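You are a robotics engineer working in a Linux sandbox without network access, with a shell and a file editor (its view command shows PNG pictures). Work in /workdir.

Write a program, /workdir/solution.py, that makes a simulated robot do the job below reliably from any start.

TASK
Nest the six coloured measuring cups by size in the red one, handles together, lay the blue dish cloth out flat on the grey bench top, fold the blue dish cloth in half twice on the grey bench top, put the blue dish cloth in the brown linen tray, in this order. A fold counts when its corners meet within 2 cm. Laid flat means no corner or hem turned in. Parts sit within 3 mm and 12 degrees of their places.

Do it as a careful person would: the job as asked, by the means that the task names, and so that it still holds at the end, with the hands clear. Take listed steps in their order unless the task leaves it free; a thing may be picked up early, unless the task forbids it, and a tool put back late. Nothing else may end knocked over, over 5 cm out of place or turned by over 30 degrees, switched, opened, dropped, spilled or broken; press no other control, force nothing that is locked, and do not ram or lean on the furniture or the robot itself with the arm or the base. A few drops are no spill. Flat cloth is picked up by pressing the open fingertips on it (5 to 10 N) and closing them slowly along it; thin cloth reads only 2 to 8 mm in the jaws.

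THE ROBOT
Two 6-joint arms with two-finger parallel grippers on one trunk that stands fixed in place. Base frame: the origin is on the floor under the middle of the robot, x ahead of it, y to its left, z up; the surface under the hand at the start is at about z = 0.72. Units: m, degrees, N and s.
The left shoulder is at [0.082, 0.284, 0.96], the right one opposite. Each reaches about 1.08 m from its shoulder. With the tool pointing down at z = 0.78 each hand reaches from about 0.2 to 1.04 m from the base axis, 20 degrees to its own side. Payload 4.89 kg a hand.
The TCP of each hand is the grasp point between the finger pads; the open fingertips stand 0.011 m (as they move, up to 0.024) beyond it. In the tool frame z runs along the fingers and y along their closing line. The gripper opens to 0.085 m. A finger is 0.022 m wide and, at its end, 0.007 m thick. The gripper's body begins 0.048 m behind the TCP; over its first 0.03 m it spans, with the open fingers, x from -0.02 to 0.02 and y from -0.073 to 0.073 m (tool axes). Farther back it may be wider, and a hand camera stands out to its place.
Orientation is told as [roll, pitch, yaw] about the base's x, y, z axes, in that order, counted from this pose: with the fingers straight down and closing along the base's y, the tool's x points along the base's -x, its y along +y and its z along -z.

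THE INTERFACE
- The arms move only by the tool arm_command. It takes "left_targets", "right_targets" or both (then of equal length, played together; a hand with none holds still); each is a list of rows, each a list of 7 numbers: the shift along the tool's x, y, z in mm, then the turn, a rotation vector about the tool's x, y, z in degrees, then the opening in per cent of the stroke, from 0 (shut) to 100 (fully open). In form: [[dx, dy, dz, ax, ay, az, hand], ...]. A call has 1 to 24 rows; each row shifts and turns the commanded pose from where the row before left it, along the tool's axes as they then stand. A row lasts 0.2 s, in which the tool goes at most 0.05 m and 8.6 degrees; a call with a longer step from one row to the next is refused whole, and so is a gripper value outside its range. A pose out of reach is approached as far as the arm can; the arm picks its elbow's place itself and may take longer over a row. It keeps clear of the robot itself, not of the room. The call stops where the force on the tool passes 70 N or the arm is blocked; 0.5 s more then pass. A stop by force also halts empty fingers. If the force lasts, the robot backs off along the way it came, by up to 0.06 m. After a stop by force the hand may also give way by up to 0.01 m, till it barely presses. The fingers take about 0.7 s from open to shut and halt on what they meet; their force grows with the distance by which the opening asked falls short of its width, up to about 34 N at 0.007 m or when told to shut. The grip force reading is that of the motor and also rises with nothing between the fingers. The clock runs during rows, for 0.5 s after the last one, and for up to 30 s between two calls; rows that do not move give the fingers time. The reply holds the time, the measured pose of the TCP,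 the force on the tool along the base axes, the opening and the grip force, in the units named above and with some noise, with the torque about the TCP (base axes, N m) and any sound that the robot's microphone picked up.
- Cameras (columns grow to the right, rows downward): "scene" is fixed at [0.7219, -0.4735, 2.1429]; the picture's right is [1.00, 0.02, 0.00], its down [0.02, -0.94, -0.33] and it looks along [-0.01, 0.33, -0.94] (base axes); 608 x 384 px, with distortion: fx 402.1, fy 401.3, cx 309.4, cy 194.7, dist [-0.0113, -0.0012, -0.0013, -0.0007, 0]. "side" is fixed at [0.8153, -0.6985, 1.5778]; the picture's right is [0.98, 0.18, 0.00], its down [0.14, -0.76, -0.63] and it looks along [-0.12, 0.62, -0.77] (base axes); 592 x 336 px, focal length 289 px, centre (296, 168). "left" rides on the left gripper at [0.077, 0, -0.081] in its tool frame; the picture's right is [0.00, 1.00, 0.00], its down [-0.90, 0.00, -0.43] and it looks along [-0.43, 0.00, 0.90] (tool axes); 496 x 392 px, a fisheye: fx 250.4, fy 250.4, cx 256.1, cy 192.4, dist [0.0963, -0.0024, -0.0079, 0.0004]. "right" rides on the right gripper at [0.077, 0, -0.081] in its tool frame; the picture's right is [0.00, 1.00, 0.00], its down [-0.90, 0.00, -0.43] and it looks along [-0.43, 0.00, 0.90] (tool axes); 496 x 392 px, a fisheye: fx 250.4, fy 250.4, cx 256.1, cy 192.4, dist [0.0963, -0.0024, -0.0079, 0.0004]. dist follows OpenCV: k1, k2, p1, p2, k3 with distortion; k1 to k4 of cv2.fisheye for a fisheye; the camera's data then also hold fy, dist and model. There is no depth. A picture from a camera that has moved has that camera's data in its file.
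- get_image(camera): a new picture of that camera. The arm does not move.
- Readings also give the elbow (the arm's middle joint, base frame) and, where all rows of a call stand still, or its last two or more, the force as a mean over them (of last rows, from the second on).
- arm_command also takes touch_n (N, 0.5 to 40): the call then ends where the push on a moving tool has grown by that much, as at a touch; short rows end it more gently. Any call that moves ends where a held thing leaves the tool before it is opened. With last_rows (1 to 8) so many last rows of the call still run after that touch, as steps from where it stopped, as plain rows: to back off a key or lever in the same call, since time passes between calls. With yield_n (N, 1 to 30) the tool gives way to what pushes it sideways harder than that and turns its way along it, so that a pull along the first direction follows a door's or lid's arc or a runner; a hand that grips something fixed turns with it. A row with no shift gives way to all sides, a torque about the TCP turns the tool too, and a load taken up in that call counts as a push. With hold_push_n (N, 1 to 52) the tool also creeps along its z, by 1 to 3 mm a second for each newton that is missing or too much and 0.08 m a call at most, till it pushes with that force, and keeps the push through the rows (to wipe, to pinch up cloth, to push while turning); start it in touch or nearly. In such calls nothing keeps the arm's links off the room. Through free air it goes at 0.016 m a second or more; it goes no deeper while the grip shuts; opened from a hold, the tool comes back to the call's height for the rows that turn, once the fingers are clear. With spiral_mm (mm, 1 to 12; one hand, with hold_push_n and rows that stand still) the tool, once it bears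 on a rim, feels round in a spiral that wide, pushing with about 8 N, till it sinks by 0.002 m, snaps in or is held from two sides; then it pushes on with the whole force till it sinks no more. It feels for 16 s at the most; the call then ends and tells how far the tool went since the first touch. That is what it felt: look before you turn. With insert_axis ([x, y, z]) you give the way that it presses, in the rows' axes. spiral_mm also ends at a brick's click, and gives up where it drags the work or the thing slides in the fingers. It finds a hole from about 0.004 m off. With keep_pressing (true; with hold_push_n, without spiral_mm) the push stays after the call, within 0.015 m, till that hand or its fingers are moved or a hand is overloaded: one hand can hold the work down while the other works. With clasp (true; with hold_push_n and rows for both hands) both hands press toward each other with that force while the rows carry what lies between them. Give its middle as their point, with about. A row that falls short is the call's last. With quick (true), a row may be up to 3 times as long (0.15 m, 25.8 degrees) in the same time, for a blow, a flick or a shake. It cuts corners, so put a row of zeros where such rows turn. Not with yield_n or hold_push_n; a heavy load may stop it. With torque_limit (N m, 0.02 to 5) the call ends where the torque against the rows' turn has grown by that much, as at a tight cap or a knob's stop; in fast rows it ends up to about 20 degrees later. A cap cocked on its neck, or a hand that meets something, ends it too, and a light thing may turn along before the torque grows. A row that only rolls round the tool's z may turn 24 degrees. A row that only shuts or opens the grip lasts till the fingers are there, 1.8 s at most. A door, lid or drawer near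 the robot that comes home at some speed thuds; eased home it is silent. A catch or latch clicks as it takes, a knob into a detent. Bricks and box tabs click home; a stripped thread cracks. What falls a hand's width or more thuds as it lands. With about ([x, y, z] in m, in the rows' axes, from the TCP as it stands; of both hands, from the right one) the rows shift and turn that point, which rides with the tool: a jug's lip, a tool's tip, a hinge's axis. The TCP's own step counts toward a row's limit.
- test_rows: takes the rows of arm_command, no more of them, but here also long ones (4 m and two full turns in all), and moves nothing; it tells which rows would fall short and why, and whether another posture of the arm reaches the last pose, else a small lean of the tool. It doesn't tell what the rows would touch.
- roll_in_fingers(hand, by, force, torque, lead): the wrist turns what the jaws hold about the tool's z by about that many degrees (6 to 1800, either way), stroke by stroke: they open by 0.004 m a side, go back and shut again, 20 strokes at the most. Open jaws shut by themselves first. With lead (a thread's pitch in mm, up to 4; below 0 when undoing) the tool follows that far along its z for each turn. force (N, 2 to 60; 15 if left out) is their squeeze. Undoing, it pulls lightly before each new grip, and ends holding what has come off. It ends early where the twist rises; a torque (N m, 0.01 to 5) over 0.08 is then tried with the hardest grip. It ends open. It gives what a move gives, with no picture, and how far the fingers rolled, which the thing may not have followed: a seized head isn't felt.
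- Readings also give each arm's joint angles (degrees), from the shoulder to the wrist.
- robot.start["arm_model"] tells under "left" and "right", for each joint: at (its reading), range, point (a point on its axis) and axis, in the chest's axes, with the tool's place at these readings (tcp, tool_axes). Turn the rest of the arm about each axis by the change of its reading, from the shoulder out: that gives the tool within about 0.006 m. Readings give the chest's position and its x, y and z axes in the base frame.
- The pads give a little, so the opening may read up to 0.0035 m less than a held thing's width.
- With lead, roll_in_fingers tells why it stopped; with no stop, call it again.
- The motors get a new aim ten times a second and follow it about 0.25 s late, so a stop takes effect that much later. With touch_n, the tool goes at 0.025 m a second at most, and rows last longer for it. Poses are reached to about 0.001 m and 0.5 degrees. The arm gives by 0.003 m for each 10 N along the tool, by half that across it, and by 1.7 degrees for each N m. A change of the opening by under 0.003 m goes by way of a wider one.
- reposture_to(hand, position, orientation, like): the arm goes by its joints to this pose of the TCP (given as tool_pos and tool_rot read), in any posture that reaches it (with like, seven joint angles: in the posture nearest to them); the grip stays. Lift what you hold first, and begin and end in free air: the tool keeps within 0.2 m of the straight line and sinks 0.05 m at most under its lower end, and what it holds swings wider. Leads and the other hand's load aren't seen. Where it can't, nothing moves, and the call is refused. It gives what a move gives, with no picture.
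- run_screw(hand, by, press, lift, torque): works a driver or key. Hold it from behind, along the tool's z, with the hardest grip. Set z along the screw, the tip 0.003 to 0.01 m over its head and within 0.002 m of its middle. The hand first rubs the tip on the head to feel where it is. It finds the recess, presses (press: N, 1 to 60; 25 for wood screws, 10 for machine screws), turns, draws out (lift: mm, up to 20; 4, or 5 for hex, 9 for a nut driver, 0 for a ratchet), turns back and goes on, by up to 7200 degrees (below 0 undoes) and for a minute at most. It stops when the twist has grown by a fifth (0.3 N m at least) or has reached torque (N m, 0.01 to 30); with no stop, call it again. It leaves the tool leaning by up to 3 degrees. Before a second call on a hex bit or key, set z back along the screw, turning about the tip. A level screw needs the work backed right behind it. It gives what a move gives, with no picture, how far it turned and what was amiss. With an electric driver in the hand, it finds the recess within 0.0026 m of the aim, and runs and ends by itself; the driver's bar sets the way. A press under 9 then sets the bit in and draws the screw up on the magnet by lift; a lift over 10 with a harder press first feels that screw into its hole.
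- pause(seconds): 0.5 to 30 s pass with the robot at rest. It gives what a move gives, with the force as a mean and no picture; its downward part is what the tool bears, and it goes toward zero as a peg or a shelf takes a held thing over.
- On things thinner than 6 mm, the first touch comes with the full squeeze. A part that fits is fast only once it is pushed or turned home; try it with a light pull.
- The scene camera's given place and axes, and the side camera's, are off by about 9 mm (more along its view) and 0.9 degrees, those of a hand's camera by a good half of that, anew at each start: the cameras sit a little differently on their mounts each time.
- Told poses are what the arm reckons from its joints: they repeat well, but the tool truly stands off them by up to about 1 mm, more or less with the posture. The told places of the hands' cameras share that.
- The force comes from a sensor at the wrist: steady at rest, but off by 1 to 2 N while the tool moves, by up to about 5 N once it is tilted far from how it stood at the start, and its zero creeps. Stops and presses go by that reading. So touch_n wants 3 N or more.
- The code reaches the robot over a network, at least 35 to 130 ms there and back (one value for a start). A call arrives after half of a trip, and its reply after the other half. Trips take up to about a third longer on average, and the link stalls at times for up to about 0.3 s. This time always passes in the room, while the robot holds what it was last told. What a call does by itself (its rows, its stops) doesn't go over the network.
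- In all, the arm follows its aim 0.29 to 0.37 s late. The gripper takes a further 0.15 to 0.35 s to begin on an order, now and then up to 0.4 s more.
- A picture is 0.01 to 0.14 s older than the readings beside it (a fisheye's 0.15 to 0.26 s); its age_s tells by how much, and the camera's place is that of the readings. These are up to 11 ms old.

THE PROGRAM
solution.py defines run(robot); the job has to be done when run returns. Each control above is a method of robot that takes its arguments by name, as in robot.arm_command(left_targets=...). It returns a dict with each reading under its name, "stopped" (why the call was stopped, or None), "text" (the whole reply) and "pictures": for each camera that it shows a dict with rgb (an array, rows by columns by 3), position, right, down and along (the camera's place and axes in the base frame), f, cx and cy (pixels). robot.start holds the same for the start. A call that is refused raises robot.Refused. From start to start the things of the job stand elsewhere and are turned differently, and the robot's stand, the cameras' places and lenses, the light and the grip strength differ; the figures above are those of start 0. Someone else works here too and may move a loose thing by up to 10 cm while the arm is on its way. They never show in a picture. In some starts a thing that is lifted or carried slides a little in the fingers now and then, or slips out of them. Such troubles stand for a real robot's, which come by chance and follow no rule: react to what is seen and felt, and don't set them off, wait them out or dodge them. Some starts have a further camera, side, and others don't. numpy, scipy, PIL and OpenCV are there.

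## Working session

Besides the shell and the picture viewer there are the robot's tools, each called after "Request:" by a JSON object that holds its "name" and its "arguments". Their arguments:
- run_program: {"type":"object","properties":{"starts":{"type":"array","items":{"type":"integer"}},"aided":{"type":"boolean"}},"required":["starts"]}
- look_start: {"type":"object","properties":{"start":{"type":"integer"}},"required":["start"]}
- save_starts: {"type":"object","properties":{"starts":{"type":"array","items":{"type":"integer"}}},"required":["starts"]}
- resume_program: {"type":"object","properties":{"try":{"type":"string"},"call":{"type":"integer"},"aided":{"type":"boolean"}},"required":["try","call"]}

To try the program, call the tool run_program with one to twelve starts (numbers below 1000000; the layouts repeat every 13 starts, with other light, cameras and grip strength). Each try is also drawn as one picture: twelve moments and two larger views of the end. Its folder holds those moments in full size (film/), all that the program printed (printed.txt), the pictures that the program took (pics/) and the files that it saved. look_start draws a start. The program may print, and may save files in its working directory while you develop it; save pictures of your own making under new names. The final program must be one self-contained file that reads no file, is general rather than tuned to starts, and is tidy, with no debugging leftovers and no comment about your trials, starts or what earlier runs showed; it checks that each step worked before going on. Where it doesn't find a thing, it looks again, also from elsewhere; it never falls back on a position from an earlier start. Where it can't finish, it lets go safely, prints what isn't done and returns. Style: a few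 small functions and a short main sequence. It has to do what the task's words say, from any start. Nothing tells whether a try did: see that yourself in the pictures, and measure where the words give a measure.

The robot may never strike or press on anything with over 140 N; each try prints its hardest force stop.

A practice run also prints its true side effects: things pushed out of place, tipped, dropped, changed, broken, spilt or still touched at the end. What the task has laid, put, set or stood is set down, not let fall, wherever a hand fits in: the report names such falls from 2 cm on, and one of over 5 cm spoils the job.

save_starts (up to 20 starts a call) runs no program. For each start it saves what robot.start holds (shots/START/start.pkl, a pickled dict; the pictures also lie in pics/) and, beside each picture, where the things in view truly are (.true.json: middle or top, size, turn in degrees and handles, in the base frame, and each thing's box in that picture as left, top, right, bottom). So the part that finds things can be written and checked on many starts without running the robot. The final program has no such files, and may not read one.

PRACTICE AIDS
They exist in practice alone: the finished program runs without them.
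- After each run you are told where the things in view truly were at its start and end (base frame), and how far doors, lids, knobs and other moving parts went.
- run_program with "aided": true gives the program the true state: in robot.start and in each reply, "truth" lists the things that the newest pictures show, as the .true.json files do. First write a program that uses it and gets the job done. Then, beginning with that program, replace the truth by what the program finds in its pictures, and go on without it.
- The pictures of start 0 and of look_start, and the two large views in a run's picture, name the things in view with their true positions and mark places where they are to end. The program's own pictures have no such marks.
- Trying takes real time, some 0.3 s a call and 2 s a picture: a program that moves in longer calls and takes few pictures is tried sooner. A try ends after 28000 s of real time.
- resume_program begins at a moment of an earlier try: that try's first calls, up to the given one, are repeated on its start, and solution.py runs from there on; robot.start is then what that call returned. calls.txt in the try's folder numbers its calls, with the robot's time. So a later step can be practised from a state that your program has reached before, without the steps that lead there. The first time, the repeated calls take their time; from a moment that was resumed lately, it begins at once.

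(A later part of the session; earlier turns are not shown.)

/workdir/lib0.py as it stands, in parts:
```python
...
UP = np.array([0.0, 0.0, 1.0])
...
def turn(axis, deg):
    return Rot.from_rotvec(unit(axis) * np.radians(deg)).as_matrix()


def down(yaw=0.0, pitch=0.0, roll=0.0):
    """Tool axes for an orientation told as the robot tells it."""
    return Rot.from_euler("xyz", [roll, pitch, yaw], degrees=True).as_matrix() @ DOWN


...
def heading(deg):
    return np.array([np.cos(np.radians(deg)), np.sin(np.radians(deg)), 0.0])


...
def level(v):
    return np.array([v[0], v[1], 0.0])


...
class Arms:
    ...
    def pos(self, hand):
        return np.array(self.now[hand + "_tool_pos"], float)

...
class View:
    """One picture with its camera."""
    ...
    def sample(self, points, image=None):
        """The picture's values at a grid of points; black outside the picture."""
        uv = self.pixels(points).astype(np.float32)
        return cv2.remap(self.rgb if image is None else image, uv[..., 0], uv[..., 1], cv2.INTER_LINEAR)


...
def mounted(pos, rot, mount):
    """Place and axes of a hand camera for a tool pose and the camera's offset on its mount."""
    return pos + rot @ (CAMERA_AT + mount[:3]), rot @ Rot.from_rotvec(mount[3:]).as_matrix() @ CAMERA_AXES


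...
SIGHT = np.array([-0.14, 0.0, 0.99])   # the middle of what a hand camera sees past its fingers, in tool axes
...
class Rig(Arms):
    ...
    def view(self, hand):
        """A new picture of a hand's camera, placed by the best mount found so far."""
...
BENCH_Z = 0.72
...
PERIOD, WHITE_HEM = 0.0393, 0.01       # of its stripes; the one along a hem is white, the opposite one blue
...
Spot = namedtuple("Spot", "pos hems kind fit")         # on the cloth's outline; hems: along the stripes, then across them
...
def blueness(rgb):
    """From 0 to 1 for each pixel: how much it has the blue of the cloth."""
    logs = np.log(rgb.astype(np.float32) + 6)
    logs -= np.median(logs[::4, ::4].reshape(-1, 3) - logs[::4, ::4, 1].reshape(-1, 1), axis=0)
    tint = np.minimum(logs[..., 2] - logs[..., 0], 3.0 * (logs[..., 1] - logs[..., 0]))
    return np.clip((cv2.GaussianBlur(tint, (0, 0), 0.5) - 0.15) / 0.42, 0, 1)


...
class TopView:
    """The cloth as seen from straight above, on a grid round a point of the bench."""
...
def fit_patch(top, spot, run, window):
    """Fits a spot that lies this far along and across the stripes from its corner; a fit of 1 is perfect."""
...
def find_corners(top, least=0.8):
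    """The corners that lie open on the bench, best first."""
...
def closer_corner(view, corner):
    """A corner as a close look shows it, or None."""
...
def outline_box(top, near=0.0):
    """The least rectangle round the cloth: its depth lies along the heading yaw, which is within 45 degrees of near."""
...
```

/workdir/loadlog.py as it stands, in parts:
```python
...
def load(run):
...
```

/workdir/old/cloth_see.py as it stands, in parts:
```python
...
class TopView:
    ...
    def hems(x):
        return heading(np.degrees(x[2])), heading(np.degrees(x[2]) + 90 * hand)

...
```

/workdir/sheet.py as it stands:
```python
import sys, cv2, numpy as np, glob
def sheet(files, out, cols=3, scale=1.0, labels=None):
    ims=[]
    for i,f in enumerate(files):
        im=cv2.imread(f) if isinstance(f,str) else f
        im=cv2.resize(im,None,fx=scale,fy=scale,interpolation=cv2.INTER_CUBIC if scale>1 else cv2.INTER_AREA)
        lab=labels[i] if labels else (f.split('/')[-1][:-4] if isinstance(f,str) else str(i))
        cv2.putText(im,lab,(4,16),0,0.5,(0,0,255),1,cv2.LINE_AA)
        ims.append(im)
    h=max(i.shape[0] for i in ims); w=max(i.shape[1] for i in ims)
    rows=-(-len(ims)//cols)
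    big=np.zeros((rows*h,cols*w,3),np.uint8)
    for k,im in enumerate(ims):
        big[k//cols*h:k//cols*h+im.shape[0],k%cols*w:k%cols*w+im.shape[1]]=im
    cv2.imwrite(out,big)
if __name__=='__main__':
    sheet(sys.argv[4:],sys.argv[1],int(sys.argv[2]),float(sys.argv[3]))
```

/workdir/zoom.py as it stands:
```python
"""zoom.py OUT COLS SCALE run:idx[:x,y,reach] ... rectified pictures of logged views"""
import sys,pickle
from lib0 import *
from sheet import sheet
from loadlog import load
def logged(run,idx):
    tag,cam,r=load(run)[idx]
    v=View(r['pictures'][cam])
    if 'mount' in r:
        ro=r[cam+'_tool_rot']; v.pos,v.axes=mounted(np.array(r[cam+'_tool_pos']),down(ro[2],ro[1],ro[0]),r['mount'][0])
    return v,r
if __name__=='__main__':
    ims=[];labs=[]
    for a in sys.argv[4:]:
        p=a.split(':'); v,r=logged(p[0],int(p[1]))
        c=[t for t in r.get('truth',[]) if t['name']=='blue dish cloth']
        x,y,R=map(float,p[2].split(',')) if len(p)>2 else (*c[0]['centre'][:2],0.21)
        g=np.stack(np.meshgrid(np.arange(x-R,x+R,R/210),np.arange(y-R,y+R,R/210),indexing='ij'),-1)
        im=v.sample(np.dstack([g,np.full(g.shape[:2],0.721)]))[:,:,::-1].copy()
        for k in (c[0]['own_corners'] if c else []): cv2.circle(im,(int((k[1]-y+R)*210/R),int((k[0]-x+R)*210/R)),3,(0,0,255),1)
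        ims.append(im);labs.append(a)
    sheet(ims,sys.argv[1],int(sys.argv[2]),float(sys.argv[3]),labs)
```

View /workdir/view/a.png

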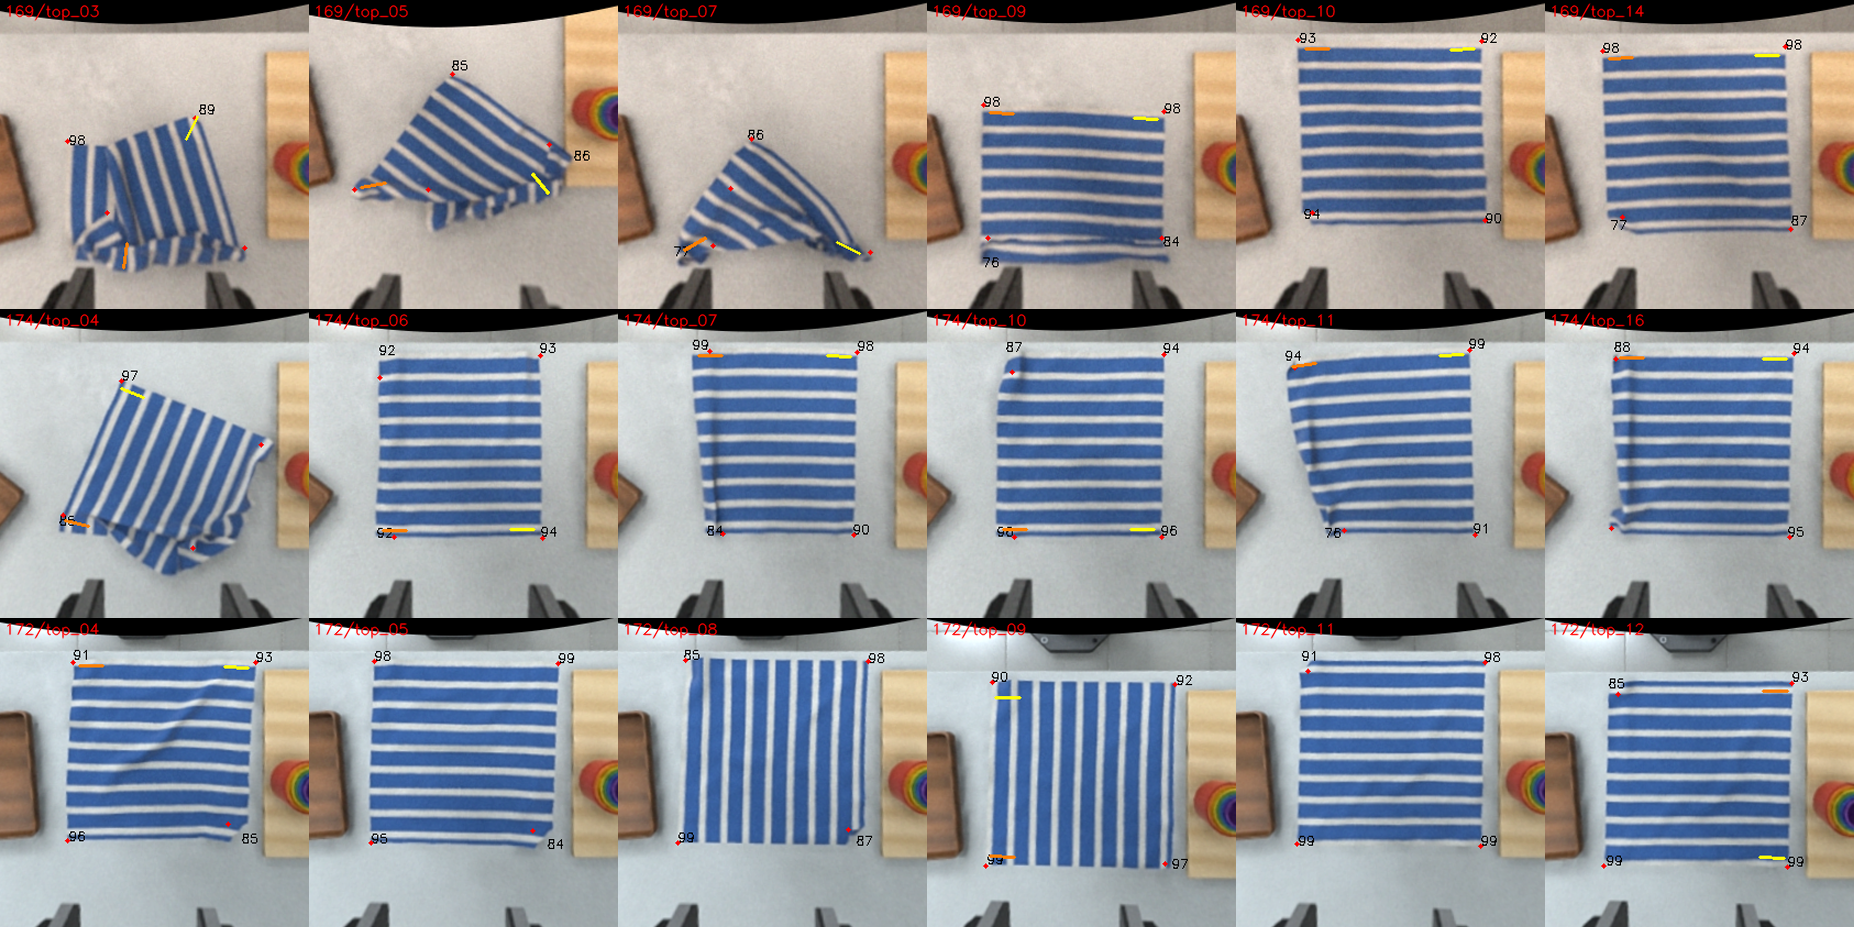

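```bash
cd /workdir; cat tipset.py tiptest.py closeups.py loadlog.py; grep -h "^CLOSE" runs/036_start*/out.txt | cut -c1-120
```

```text
"""tipset.py runs.. : collects close looks (view, rough corner, truth) in tips.pkl"""
import sys,re,pickle
from lib0 import *
from loadlog import load
def view_of(e):
    tag,cam,r=e; v=View(r['pictures'][cam]); ro=r[cam+'_tool_rot']; v.pos,v.axes=mounted(np.array(r[cam+'_tool_pos']),down(ro[2],ro[1],ro[0]),r['mount'][0]); return v,down(ro[2],ro[1],ro[0])
out=[]
for d in sys.argv[1:]:
    L=load(d)
    for i0 in [int(m) for m in re.findall(r'CLOSE #(\d+)',open(d+'/out.txt').read())]:
        for i in range(i0,i0+4):
            v,rot=view_of(L[i])
            c=next(t for e in L[i::-1] for t in e[2].get('truth',[]) if t['name']=='blue dish cloth'); oc=np.array(c['own_corners'])
            aim=v.pos+rot@SIGHT*0.25; k=oc[np.linalg.norm(oc-aim,axis=1).argmin()]
            top=TopView(v,level(k)+0.721*UP,0.12); cs=[s for s in find_corners(top,0.7) if np.linalg.norm(s.pos-k)<0.05]
            out.append(dict(name='%s:%d'%(d.split('start')[-1],i),view=v,true=k,rough=cs[0] if cs else None))
pickle.dump(out,open('tips.pkl','wb')); print(len(out))
import pickle
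from lib0 import *
D=pickle.load(open('tips.pkl','rb')); R=[]
for e in D:
    s=closer_corner(e['view'],e['rough']) or e['rough']
    off=(e['true']-s.pos)@s.hems.T*1000; z=(e['true'][2]-0.72)*1000
    a,b=np.meshgrid(*[np.arange(-0.006,0.03,0.0005)]*2)
    blue=e['view'].sample(s.pos+a[...,None]*s.hems[0]+(b[...,None]+WHITE_HEM*s.kind)*s.hems[1],blueness(e['view'].rgb))
    notch=np.min(np.where(blue>0.6,a+b,0.06))*1000
    R.append((notch,np.linalg.norm(off),z,s.kind,s.fit,e['name']))
R.sort()
print(np.round([r[0] for r in R if r[1]<5],1)[::6])
for r in R:
    if r[0]>3.5 or r[1]>6.5: print('notch %.1f off %.0f z %.0f kind %d fit %.1f %s'%r, end=' | ')
"""closeups.py OUT run:first[,first..] : the four close looks that start at that log index, round the nearest true corner"""
import sys
from lib0 import *
from loadlog import load
from zoom import logged
rows=[]
for a in sys.argv[2:]:
    run,idx=a.split(':'); L=load('runs/'+run)
    for i0 in map(int,idx.split(',')):
        row=[]
        for i in range(i0,i0+4):
            tag,cam,r=L[i]; v=View(r['pictures'][cam]); ro=r[cam+'_tool_rot']; v.pos,v.axes=mounted(np.array(r[cam+'_tool_pos']),down(ro[2],ro[1],ro[0]),r['mount'][0])
            c=next(t for e in L[i::-1] for t in e[2].get('truth',[]) if t['name']=='blue dish cloth'); oc=np.array(c['own_corners'])
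            aim=v.pos+down(ro[2],ro[1],ro[0])@SIGHT*0.25
            k=oc[np.linalg.norm(oc-aim,axis=1).argmin()]; m=k+0.015*unit(level(oc.mean(0)-k))
            g=np.stack(np.mgrid[-115:115,-115:115],-1)*0.0005
            im=v.sample(np.concatenate([m[:2]+g,np.full((230,230,1),0.721)],-1))[:,:,::-1].astype(np.float32); im=np.clip(im*230/np.percentile(im,97),0,255).astype(np.uint8)
            cv2.circle(im,tuple(int(x) for x in (k-m)[1::-1]*2000+115),2,(0,0,255),-1); cv2.putText(im,'%s:%d z%d'%(run[-3:],i,(k[2]-0.72)*1000),(1,10),0,0.4,(0,0,0),1)
            row.append(np.pad(im,((0,1),(0,1),(0,0))))
        rows.append(np.pad(np.hstack(row),((0,0),(0,6),(0,0))))
while len(rows)%2: rows.append(rows[0]*0)
cv2.imwrite(sys.argv[1],np.vstack([np.hstack(rows[i:i+2]) for i in range(0,len(rows),2)]))
import pickle
def load(run):
    out=[]
    with open((run if '/' in run else 'runs/'+run)+'/log.pkl','rb') as f:
        while True:
            try: e=pickle.load(f)
            except EOFError: return out
            if isinstance(e,list): return e
            out.append(e)
CLOSE #34 355.3 [334, 325, 331, 335] 0.729 seen 328 4.5:4 3.0:3 1.5:1 3.0:0
CLOSE #52 553.6 [328, 318, 327, 330] 0.731 seen 320 3.5:4 4.0:3 3.5:2 1.5:0
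CLOSE #56 577.6 [333, 333, 330, 329] 0.728 seen 330 3.5:3 2.0:0 1.5:1 2.0:0
CLOSE #32 377.1 [329, 332, 333, 329] 0.731 seen 330 1.0:3 5.5:2 3.5:0 3.0:1
CLOSE #36 401.9 [329, 332, 331, 326] 0.731 seen 329 0.0:4 7.5:5 3.0:1 2.5:1
CLOSE #32 331.1 [296, 330, 335, 308] 0.73 seen 323 2.5:1 5.0:0 12.5:38 -0.5:1
CLOSE #36 355.7 [297, 331, 320, 308] 0.735 seen 323 30.0:53 30.0:51 30.0:19 30.0:42
CLOSE #40 404.5 [297, 331, 320, 308] 0.735 seen 323 30.0:53 30.0:51 30.0:19 30.0:42
CLOSE #47 490.9 [308, 331, 333, 311] 0.732 seen 321 5.0:2 0.0:3 12.0:33 0.5:3
CLOSE #51 515.8 [327, 332, 335, 328] 0.742 seen 332 3.5:1 0.5:2 20.0:13 1.0:2
CLOSE #58 596.3 [321, 334, 334, 316] 0.727 seen 331 20.5:23 2.0:2 2.0:0 1.0:1
CLOSE #62 623.6 [316, 334, 334, 312] 0.732 seen 331 23.0:27 2.0:2 2.0:1 1.5:1
CLOSE #29 252.6 [330, 334, 328, 336] 0.73 seen 330 2.5:2 1.5:2 1.5:0 2.5:0
CLOSE #30 341.2 [331, 328, 335, 333] 0.731 seen 329 3.0:4 6.5:6 4.0:1 1.0:1
CLOSE #34 365.0 [329, 322, 335, 333] 0.728 seen 325 3.0:4 10.0:6 4.0:2 1.0:1
CLOSE #41 447.1 [336, 319, 332, 327] 0.737 seen 329 3.5:3 6.5:9 2.0:2 4.0:3
CLOSE #45 471.5 [334, 327, 333, 329] 0.735 seen 329 30.0:42 30.0:47 30.0:56 30.0:53
CLOSE #49 520.6 [334, 327, 333, 329] 0.734 seen 329 30.0:42 30.0:47 30.0:56 30.0:53
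CLOSE #56 598.5 [335, 320, 315, 334] 0.729 seen 327 2.0:2 2.0:5 1.5:6 8.0:23
CLOSE #60 622.5 [335, 325, 329, 333] 0.732 seen 326 2.5:2 1.5:4 1.5:6 7.0:8
CLOSE #30 271.3 [331, 324, 337, 332] 0.738 seen 330 1.0:1 12.0:5 5.0:1 0.5:1
CLOSE #34 295.0 [328, 326, 337, 332] 0.728 seen 329 1.0:1 10.0:4 4.5:2 0.5:1
CLOSE #41 373.6 [336, 328, 331, 335] 0.736 seen 332 1.5:2 4.5:4 1.5:3 2.0:0
CLOSE #29 308.8 [332, 295, 295, 328] 0.733 seen 315 1.5:1 19.0:44 1.5:1 1.0:1
CLOSE #33 332.7 [331, 284, 288, 331] 0.735 seen 305 1.0:1 30.0:46 1.5:2 1.5:2
CLOSE #40 414.4 [332, 320, 317, 334] 0.728 seen 328 2.0:1 0.0:4 0.0:2 7.5:20
CLOSE #44 441.2 [332, 323, 323, 334] 0.73 seen 328 1.5:1 0.5:4 0.0:3 5.0:9
CLOSE #29 266.6 [314, 331, 333, 316] 0.733 seen 329 3.0:2 0.5:1 22.5:25 0.5:2
CLOSE #33 292.3 [316, 332, 333, 318] 0.73 seen 330 3.0:2 1.0:1 21.0:26 0.5:2
CLOSE #40 366.3 [323, 335, 335, 309] 0.73 seen 320 1.5:1 2.0:2 1.5:0 18.5:16
CLOSE #44 394.7 [328, 335, 335, 316] 0.73 seen 319 1.5:1 2.0:2 1.5:0 9.0:4
CLOSE #51 475.4 [319, 334, 330, 319] 0.729 seen 330 1.0:1 0.0:2 0.5:2 17.0:22
CLOSE #55 500.9 [334, 334, 330, 331] 0.728 seen 331 0.5:1 0.5:2 0.5:2 8.0:2
CLOSE #32 275.8 [332, 308, 307, 333] 0.733 seen 328 1.5:0 17.0:32 1.0:3 1.0:1
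CLOSE #36 299.7 [334, 299, 302, 332] 0.73 seen 325 2.0:1 14.5:41 1.0:2 1.0:1
CLOSE #44 421.9 [329, 311, 313, 335] 0.74 seen 310 0.0:0 2.0:2 2.5:1 3.0:26
CLOSE #48 445.5 [331, 324, 323, 335] 0.744 seen 291 1.5:1 1.0:1 2.5:1 30.0:35
CLOSE #52 470.8 [331, 329, 326, 335] 0.741 seen 291 1.5:2 1.5:1 2.5:2 30.0:37
CLOSE #59 551.5 [333, 333, 330, 336] 0.731 seen 330 2.0:1 2.0:1 1.0:3 3.5:2
CLOSE #32 293.9 [329, 331, 338, 325] 0.731 seen 325 0.0:0 3.5:2 4.5:5 0.0:1
```

```bash
cd /workdir; python tipset.py runs/036_start1* && python - <<'E'
import pickle
from lib0 import *
from sheet import sheet
D=pickle.load(open('tips.pkl','rb')); R=[]
for e in D:
    if e['rough'] is None: continue
    s=closer_corner(e['view'],e['rough']) or e['rough']
    off=(e['true']-s.pos)@s.hems.T*1000; z=(e['true'][2]-0.72)*1000
    g=np.stack(np.meshgrid(*[np.arange(-0.02,0.06,0.0005)]*2),-1)
    im=e['view'].sample(s.pos+g@s.hems)[:,:,::-1].astype(np.float32); im=np.clip(im*235/np.percentile(im,98),0,255).astype(np.uint8)
    a,b=np.meshgrid(*[np.arange(-0.006,0.03,0.0005)]*2)
    blue=e['view'].sample(s.pos+a[...,None]*s.hems[0]+(b[...,None]+WHITE_HEM*s.kind)*s.hems[1],blueness(e['view'].rgb))
    notch=np.min(np.where(blue>0.6,a+b,0.06))*1000
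    cv2.circle(im,tuple(int(v*2+40) for v in off[:2]),2,(0,0,255),-1); cv2.circle(im,(40,40),1,(0,200,0),-1)
    R.append((s.kind,notch,np.linalg.norm(off),z,im,e['name']))
R.sort(key=lambda r:(r[0],-r[1]-r[2]))
P_=[r for r in R if r[0]==0][:22]+[r for r in R if r[0]==1][:22]+[r for r in R if r[0]==1][-11:]
sheet([r[4] for r in P_],'view/a.png',11,1.05,['n%.0f o%.0f z%.0f %s'%(r[1],r[2],r[3],r[5]) for r in P_])
E
```

```text
160
```

View /workdir/view/a.png

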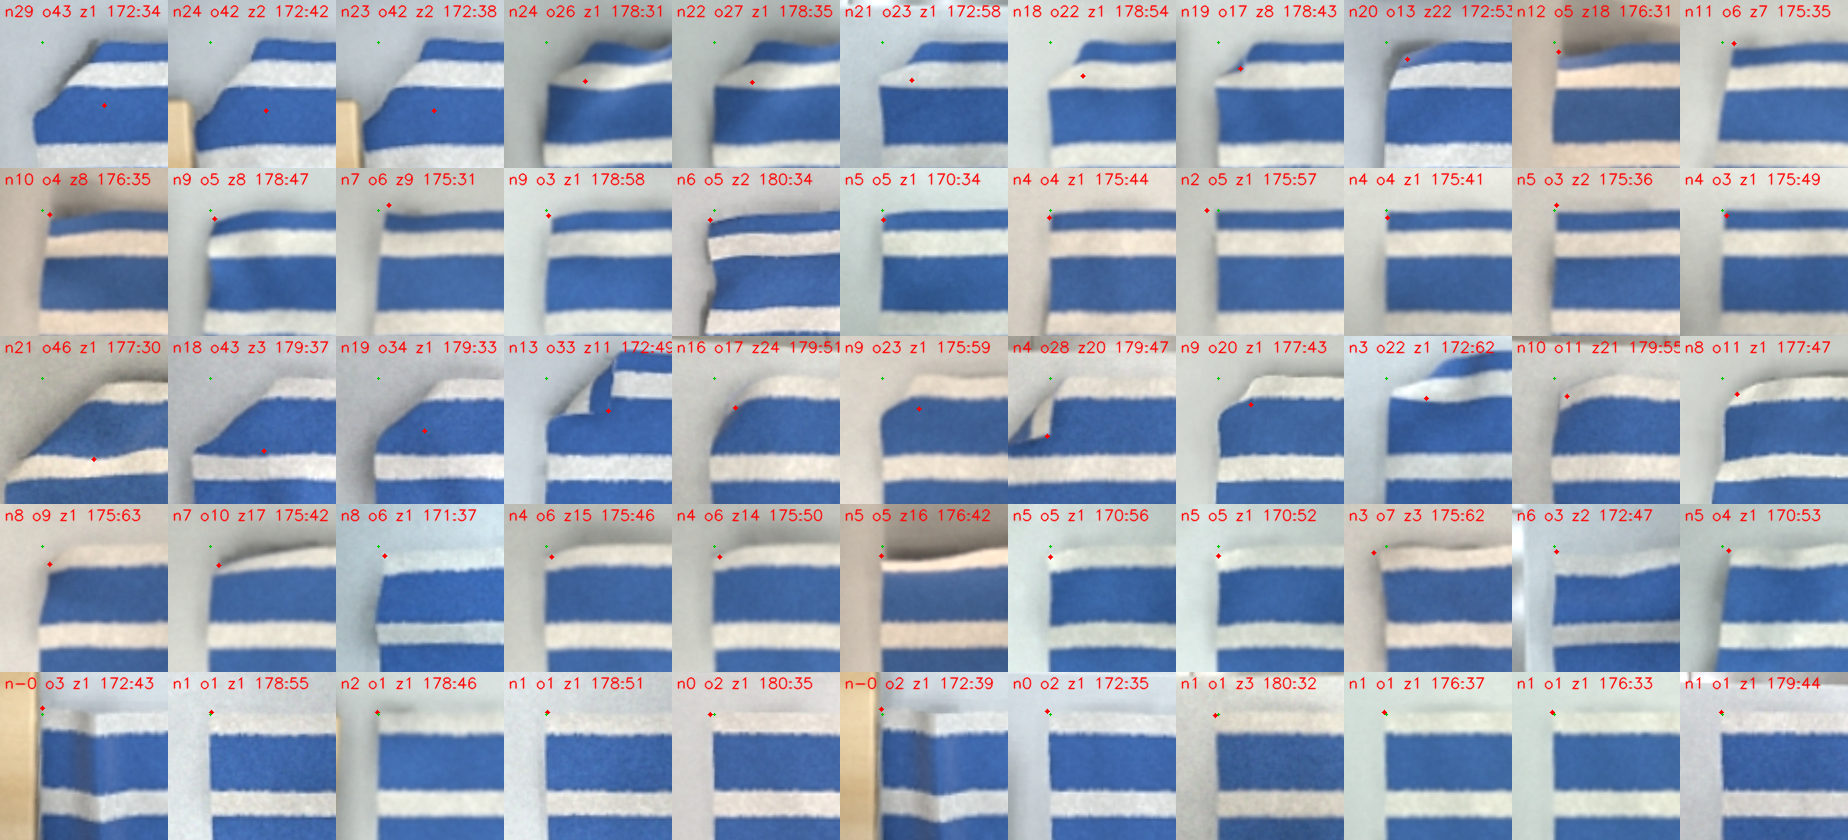

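```bash
cd /workdir; cat > t14.py <<'E'
import pickle
from lib0 import *
from sheet import sheet
D=pickle.load(open('tips.pkl','rb')); R=[]; S={}
def patch(view,spot,al,ac,img):
    g=np.stack(np.meshgrid(np.arange(*al,0.0005),np.arange(*ac,0.0005)),-1)
    return view.sample(spot.pos+g@spot.hems,img)
for e in D:
    if e['rough'] is None: continue
    s=closer_corner(e['view'],e['rough']) or e['rough']; v=e['view']
    logs=np.log(cv2.GaussianBlur(v.rgb.astype(np.float32),(0,0),0.8)+6)
    w0=(0.039,0.046) if s.kind else (0.012,0.019)
    white=np.median(patch(v,s,(0.025,0.06),w0,logs).reshape(-1,3),0)
    b=patch(v,s,(-0.01,0.06),(-0.018,-0.007),logs).reshape(-1,3); bench=np.median(b,0)
    d=white-bench
    S.setdefault(e['name'].split(':')[0],[]).append([d[0]-d[2],d[1]-d[2],d.mean(),np.std(b[:,0]-b[:,2]),np.std(b.mean(1)),np.exp(white).max()])
for k,v in S.items():
    v=np.array(v); print(k,len(v),'min',v.min(0).round(3)[:3],'med',np.median(v,0).round(3))
E
python t14.py
```

```text
170 12 min [ 0.053  0.023 -0.007] med [5.9000e-02 3.0000e-02 8.1000e-02 4.0000e-03 2.1000e-02 1.5935e+02]
171 8 min [ 0.037  0.013 -0.092] med [5.400e-02 2.600e-02 4.200e-02 5.000e-03 4.000e-02 1.366e+02]
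172 28 min [ 0.038  0.017 -0.146] med [5.70000e-02 2.90000e-02 8.80000e-02 4.00000e-03 3.10000e-02 1.65011e+02]
173 4 min [ 0.039  0.023 -0.051] med [5.90000e-02 3.10000e-02 1.62000e-01 5.00000e-03 4.40000e-02 1.99141e+02]
175 28 min [ 0.037  0.019 -0.106] med [5.30000e-02 2.70000e-02 6.70000e-02 3.00000e-03 1.90000e-02 1.70561e+02]
176 12 min [ 0.025  0.017 -0.15 ] med [5.80000e-02 2.70000e-02 4.20000e-02 7.00000e-03 1.40000e-02 1.62913e+02]
177 15 min [ 0.031  0.009 -0.01 ] med [5.00000e-02 2.50000e-02 9.80000e-02 4.00000e-03 2.10000e-02 2.00581e+02]
178 24 min [ 0.042  0.022 -0.029] med [5.80000e-02 3.00000e-02 7.10000e-02 5.00000e-03 2.30000e-02 1.58246e+02]
179 24 min [ 0.007  0.006 -0.031] med [5.60000e-02 2.80000e-02 9.60000e-02 5.00000e-03 3.40000e-02 1.53673e+02]
180 4 min [ 0.049  0.023 -0.092] med [5.40000e-02 2.70000e-02 5.20000e-02 5.00000e-03 2.60000e-02 1.73975e+02]
```

```bash
cd /workdir; cat > t15.py <<'E'
import pickle
from lib0 import *
from sheet import sheet
D=pickle.load(open('tips.pkl','rb')); R=[]
def notch_of(view, spot):
    offsets = np.stack(np.meshgrid(*[np.arange(-0.025, 0.06, 0.0005)] * 2), -1)
    logs = np.log(cv2.GaussianBlur(view.rgb.astype(np.float32), (0, 0), 0.8) + 6)
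    warmth = view.sample(spot.pos + offsets @ spot.hems, logs[..., 0] - logs[..., 2])
    warmth -= np.median(warmth[offsets.min(axis=2) < -0.008])
    cloth = ((warmth > 0.022) & (warmth < 0.13)) | (warmth < -0.15)
    cloth = cv2.morphologyEx(cv2.morphologyEx(cloth.astype(np.uint8), cv2.MORPH_CLOSE, np.ones((7, 7))), cv2.MORPH_OPEN, np.ones((7, 7)))
    labels = ndimage.label(cloth)[0]
    cloth = (labels == labels[-30, -30]) & (offsets.min(axis=2) > -0.006)
    return offsets.sum(axis=2).min(where=cloth, initial=0.06), warmth, cloth
for e in D:
    if e['rough'] is None: continue
    s=closer_corner(e['view'],e['rough']) or e['rough']
    off=(e['true']-s.pos)@s.hems.T*1000; z=(e['true'][2]-0.72)*1000
    n,w,m=notch_of(e['view'],s)
    im=np.clip(128+w*1500,0,255).astype(np.uint8); im=np.dstack([im]*3); c=cv2.findContours(m.astype(np.uint8),cv2.RETR_EXTERNAL,cv2.CHAIN_APPROX_NONE)[0]; cv2.drawContours(im,c,-1,(0,255,0),1)
    cv2.circle(im,tuple(int(v*2+50) for v in off[:2]),2,(0,0,255),-1)
    R.append((s.kind,n*1000,np.linalg.norm(off),z,im,e['name']))
R.sort(key=lambda r:(r[0],-r[1]-r[2]))
P_=[r for r in R if r[0]==0][:22]+[r for r in R if r[0]==1][:22]+[r for r in R if r[0]==1][-11:]
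sheet([r[4] for r in P_],'view/a.png',11,1.0,['n%.0f o%.0f z%.0f %s'%(r[1],r[2],r[3],r[5]) for r in P_])
print(sorted(round(r[1]) for r in R if r[2]<8)); print([(round(r[1]),round(r[2]),round(r[3])) for r in R if r[2]>=8])
E
python t15.py
```

```text
[-12, -7, -7, -2, -1, -1, -1, -1, -1, -1, -1, -1, -1, -1, -1, -1, -1, 0, 0, 0, 0, 0, 0, 0, 0, 0, 0, 0, 0, 0, 0, 0, 0, 0, 0, 0, 0, 0, 0, 0, 0, 0, 0, 0, 0, 0, 0, 0, 0, 0, 0, 0, 0, 1, 1, 1, 1, 1, 1, 1, 1, 1, 1, 1, 1, 1, 1, 1, 1, 1, 1, 1, 1, 1, 1, 1, 1, 1, 2, 2, 2, 2, 2, 2, 2, 2, 2, 2, 2, 2, 2, 2, 2, 2, 2, 2, 2, 2, 2, 2, 3, 3, 3, 3, 3, 3, 3, 3, 3, 3, 3, 3, 3, 3, 4, 4, 4, 4, 4, 4, 4, 4, 5, 5, 5, 5, 6, 6, 7, 7, 8, 8, 8, 9, 9, 9, 9]
[(28, 43, 1), (22, 42, 2), (22, 42, 2), (20, 26, 1), (19, 27, 1), (17, 23, 1), (17, 22, 1), (17, 17, 8), (15, 13, 22), (29, 46, 1), (26, 43, 3), (27, 34, 1), (21, 33, 11), (23, 17, 24), (18, 20, 1), (15, 23, 1), (7, 28, 20), (10, 22, 1), (17, 11, 21), (15, 10, 17), (14, 11, 1), (9, 9, 1)]
```

View /workdir/view/a.png

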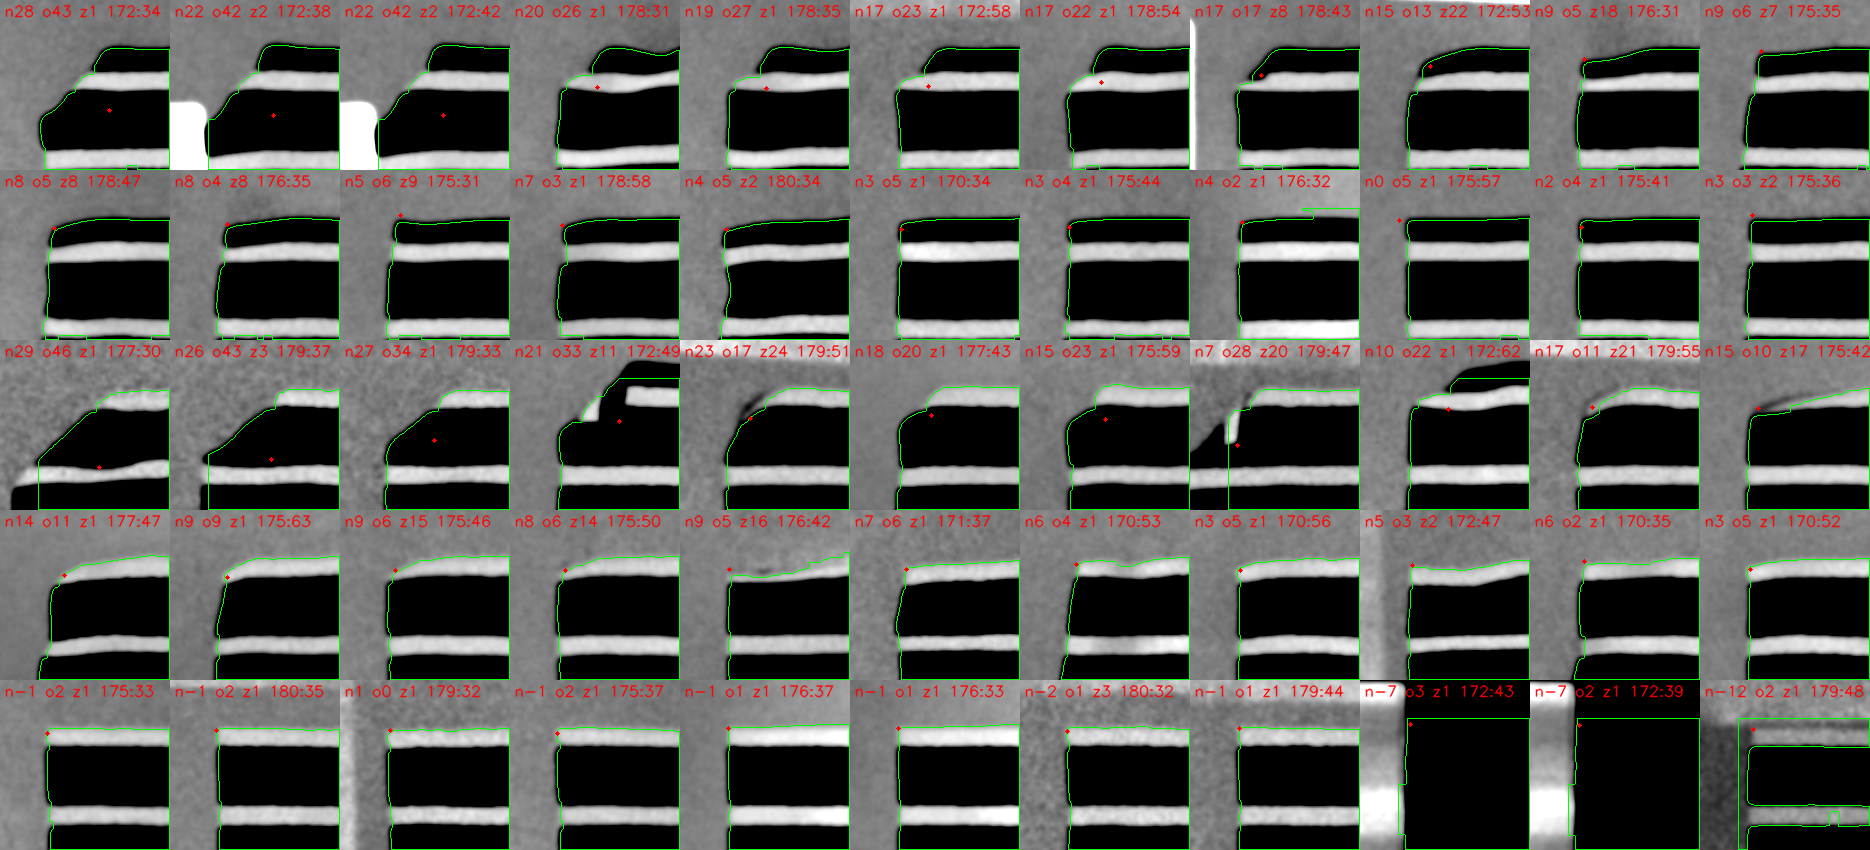

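```bash
cd /workdir
cat > t16.py <<'E'
import re,sys
from lib0 import *
from loadlog import load
from sheet import sheet
def view_of(e):
    tag,cam,r=e; v=View(r['pictures'][cam]); ro=r[cam+'_tool_rot']; v.pos,v.axes=mounted(np.array(r[cam+'_tool_pos']),down(ro[2],ro[1],ro[0]),r['mount'][0]); return v,down(ro[2],ro[1],ro[0])
def cloth_points(view, corner):
    points = corner.pos + np.stack(np.meshgrid(*[np.arange(-0.03, 0.17, 0.001)] * 2), -1) @ corner.hems
    logs = np.log(cv2.GaussianBlur(view.rgb.astype(np.float32), (0, 0), 0.8) + 6)
    warmth = view.sample(points, logs[..., 0] - logs[..., 2])
    blue = view.sample(points, blueness(view.rgb)) > 0.5
    white = (np.abs(warmth - np.percentile(warmth[55:130, 55:130], 90)) < 0.028) & (ndimage.distance_transform_edt(~blue) < 14)
    square = np.ones((5, 5), np.uint8)
    labels = ndimage.label(cv2.morphologyEx(cv2.morphologyEx((blue | white).astype(np.uint8), cv2.MORPH_CLOSE, square), cv2.MORPH_OPEN, square))[0]
    return points[labels == labels[100, 100]]
def box_corners(box):
    ahead, side = heading(box.yaw), heading(box.yaw + 90)
    return [Spot(box.middle - (a*box.depth*ahead + b*box.width*side)/2, np.array([a*ahead, b*side]), 0, 0) for a, b in ((1,-1),(1,1),(-1,1),(-1,-1))]
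def closer_corner(view, corner):
    def window(along, across):
        return (np.minimum(along, across) > -0.01) * (np.maximum(along, across) < 0.055) * (np.maximum(along, across) > 0.02)
    top = TopView(view, level(corner.pos) + (BENCH_Z + 0.002) * UP, 0.12)
    for spot in find_corners(top, 0.72) if top.area > 0.002 else []:
        if np.linalg.norm(spot.pos - corner.pos) < 0.04 and spot.hems.sum(axis=0) @ corner.hems.sum(axis=0) > 1.8:
            return fit_patch(top, spot, (0, 0), window)
ims=[];labs=[]
for d in sys.argv[1:]:
    L=load(d)
    for i0 in [int(m) for m in re.findall(r'CLOSE #(\d+)',open(d+'/out.txt').read())]:
        V=[view_of(L[i]) for i in range(i0,i0+4)]
        c=next(t for e in L[i0+3::-1] for t in e[2].get('truth',[]) if t['name']=='blue dish cloth'); oc=np.array(c['own_corners'])
        mid=level(oc.mean(0))+0.722*UP
        box=outline_box(TopView(V[1][0],mid)); aims=np.array([v.pos+r@SIGHT*0.25 for v,r in V])
        far=[view_of(L[i])[0] for i in range(i0-1,0,-1) if view_of(L[i])[0].pos[2]>1.15][0]
        box=outline_box(TopView(far,mid))
        if np.linalg.norm(box.middle-mid)>0.02: continue
        body=[];out=[]
        for k in box_corners(box):
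            v=V[np.linalg.norm(aims-k.pos,axis=1).argmin()][0]; s=closer_corner(v,k); p=cloth_points(v,k); body.append(p)
            o=(p-(s or k).pos)@(s or k).hems.T; o=o[o.max(1)<0.065]
            out.append('%2.0f/%2.0f:%2.0f'%(1000*o.sum(1).min(),1000*(o.sum(1).min()-o.min(0).sum()),1000*np.linalg.norm((oc-(s or k).pos)[:,:2],axis=1).min())+' *'[s is None])
        body=(np.vstack(body)-box.middle)@turn(UP,box.yaw); ch=[]
        for ax in (0,1):
            ch.append([int(1000*np.ptp(body[np.abs(body[:,1-ax]-st)<0.004,ax])) for st in np.linspace(-0.135,0.135,5)])
        print(d[-3:],i0,*out,ch)
E
python t16.py runs/036_start1*
```

```text
170 34  3/ 3: 1   5/ 6: 5   6/11: 3   1/ 2: 1  [[330, 333, 333, 332, 333], [332, 333, 333, 333, 330]]Traceback (most recent call last):
  File "/workdir/t16.py", line 34, in <module>
    far=[view_of(L[i])[0] for i in range(i0-1,0,-1) if view_of(L[i])[0].pos[2]>1.15][0]
                                                       ~~~~~~~^^^^^^
  File "/workdir/t16.py", line 6, in view_of
    tag,cam,r=e; v=View(r['pictures'][cam]); ro=r[cam+'_tool_rot']; v.pos,v.axes=mounted(np.array(r[cam+'_tool_pos']),down(ro[2],ro[1],ro[0]),r['mount'][0]); return v,down(ro[2],ro[1],ro[0])
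                                                                                                                                              ~^^^^^^^^^
KeyError: 'mount'
```

```bash
cd /workdir; sed -i 's/if view_of(L\[i\])\[0\].pos\[2\]>1.15/if "mount" in L[i][2] and view_of(L[i])[0].pos[2]>1.15/' t16.py; python t16.py runs/036_start1*
```

```text
170 34  3/ 3: 1   5/ 6: 5   6/11: 3   1/ 2: 1  [[330, 333, 333, 332, 333], [332, 333, 333, 333, 330]]
170 52  1/ 3: 0   4/ 5: 5   7/13: 4   4/ 6: 2  [[329, 332, 333, 327, 327], [333, 331, 331, 329, 320]]
170 56  2/ 3: 1   3/ 6: 5   3/ 6: 1   2/ 2: 1  [[330, 331, 331, 328, 331], [331, 330, 331, 335, 334]]
171 32  3/ 5: 2   2/ 6: 4   5/ 5: 2   4/ 4: 1  [[330, 335, 336, 335, 329], [330, 330, 330, 329, 324]]
171 36  3/ 4: 2   1/ 5: 5   8/ 8: 6   4/ 4: 2  [[329, 335, 335, 335, 329], [330, 331, 329, 330, 326]]
172 32  1/ 2: 2   4/ 7: 2   6/ 7: 0  22/34:38  [[331, 332, 334, 332, 334], [331, 332, 332, 332, 325]]
172 47  1/ 2: 3   6/ 7: 3  -1/ 2: 3  21/35:33  [[333, 332, 335, 333, 322], [326, 329, 329, 334, 336]]
172 51  1/ 2: 2   5/ 6: 2  -0/ 2: 3  19/19:13  [[332, 333, 335, 334, 334], [328, 331, 331, 334, 335]]
172 58  1/ 2: 1  18/18:23   4/ 4: 3   2/ 3: 0  [[334, 334, 335, 333, 334], [333, 330, 329, 330, 329]]
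172 62  1/ 1: 1  23/24:28   3/ 4: 3   2/ 3: 0  [[331, 334, 335, 333, 334], [331, 331, 330, 331, 329]]
173 29  3/ 3: 1   3/ 3: 2   2/ 3: 2   1/ 2: 0  [[332, 333, 335, 332, 329], [330, 330, 328, 333, 332]]
175 30 -1/ 2: 2   4/ 6: 5   7/ 8: 6   4/ 5: 2  [[331, 334, 335, 335, 333], [333, 332, 332, 336, 334]]
175 34 -2/ 0: 2   3/ 6: 5  11/15: 6   5/ 6: 2  [[329, 333, 334, 333, 333], [333, 332, 332, 335, 330]]
175 41  4/ 6: 4   3/ 3: 4  17/18:10   2/ 4: 2  [[327, 335, 334, 333, 332], [334, 334, 331, 331, 333]]
175 56 15/18:23   2/ 2: 3   2/ 2: 5   1/ 4: 6  [[332, 335, 334, 331, 329], [337, 335, 335, 334, 333]]
175 60  9/12: 9   3/ 2: 2   1/ 2: 5   0/ 5: 7  [[332, 334, 333, 332, 329], [334, 335, 335, 334, 333]]
176 30  5/ 6: 1   1/ 3: 2  12/12: 5   5/ 4: 2  [[332, 334, 337, 334, 332], [333, 331, 329, 328, 331]]
176 34  4/ 4: 1   1/ 2: 2  10/12: 4   4/ 4: 2  [[332, 333, 337, 334, 333], [334, 331, 329, 317, 329]]
176 41  2/ 3: 0   1/ 3: 3   9/13: 5   5/ 6: 2  [[331, 336, 338, 335, 330], [333, 334, 333, 332, 333]]
177 29  2/ 3: 2   1/ 4: 1  28/45:46   2/ 3: 3  [[317, 332, 332, 331, 330], [328, 333, 332, 332, 317]]
177 33  2/ 3: 2   1/ 3: 1  25/50:58   2/ 3: 3  [[311, 332, 331, 332, 330], [328, 330, 332, 334, 321]]
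177 40 18/21:20   3/ 3: 2   0/ 2: 4  -0/ 1: 2  [[330, 333, 335, 334, 331], [332, 334, 333, 334, 332]]
177 44 14/21:11   2/ 2: 2   0/ 2: 4  -0/ 1: 3  [[329, 332, 334, 334, 327], [328, 334, 333, 333, 330]]
178 29 -1/ 0: 2   5/ 7: 3   1/ 1: 2  20/22:26  [[332, 333, 335, 332, 331], [333, 329, 330, 334, 331]]
178 33 -0/ 1: 2   4/ 6: 2   0/ 1: 2  19/21:27  [[331, 333, 334, 332, 334], [332, 329, 329, 334, 333]]
178 40 18/19:17   1/ 2: 1   4/ 6: 2   2/ 4: 1  [[333, 333, 331, 326, 322], [333, 343, 340, 333, 334]]
178 44 10/13: 5   2/ 3: 1   3/ 4: 2   1/ 3: 1  [[334, 334, 332, 326, 322], [330, 342, 341, 333, 334]]
178 51 18/19:22   3/ 3: 1   4/ 6: 1   0/ 2: 2  [[330, 334, 335, 332, 331], [331, 331, 342, 330, 329]]
178 55  9/ 8: 3   2/ 3: 1   3/ 6: 1   0/ 1: 2  [[329, 334, 335, 334, 332], [330, 332, 330, 331, 330]]
179 32  2/ 4: 0   1/ 2: 0  28/29:34   1/ 2: 3  [[328, 330, 332, 329, 329], [330, 331, 329, 329, 324]]
179 36  2/ 3: 0   1/ 2: 2  26/37:42   1/ 2: 3  [[332, 330, 332, 331, 333], [329, 331, 331, 331, 320]]
179 44 27/35:33  -0/ 1: 1   1/ 5: 2   2/ 3: 2  [[336, 335, 335, 334, 333], [333, 331, 331, 332, 325]]
179 48 24/27:17   1/ 5: 2   1/ 4: 2   2/ 3: 2  [[338, 334, 335, 334, 337], [333, 332, 327, 332, 328]]
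179 52 17/19:11   3/ 5: 2   1/ 4: 1   2/ 3: 2  [[337, 335, 335, 334, 335], [333, 334, 327, 333, 329]]
179 59  3/ 6: 3   2/ 2: 1   3/ 3: 1   0/ 2: 4  [[332, 333, 332, 331, 331], [329, 333, 334, 333, 333]]
180 32 -0/ 1: 2  -1/ 1: 1   4/ 7: 3   5/10: 5  [[334, 332, 334, 334, 330], [334, 332, 333, 331, 328]]
```

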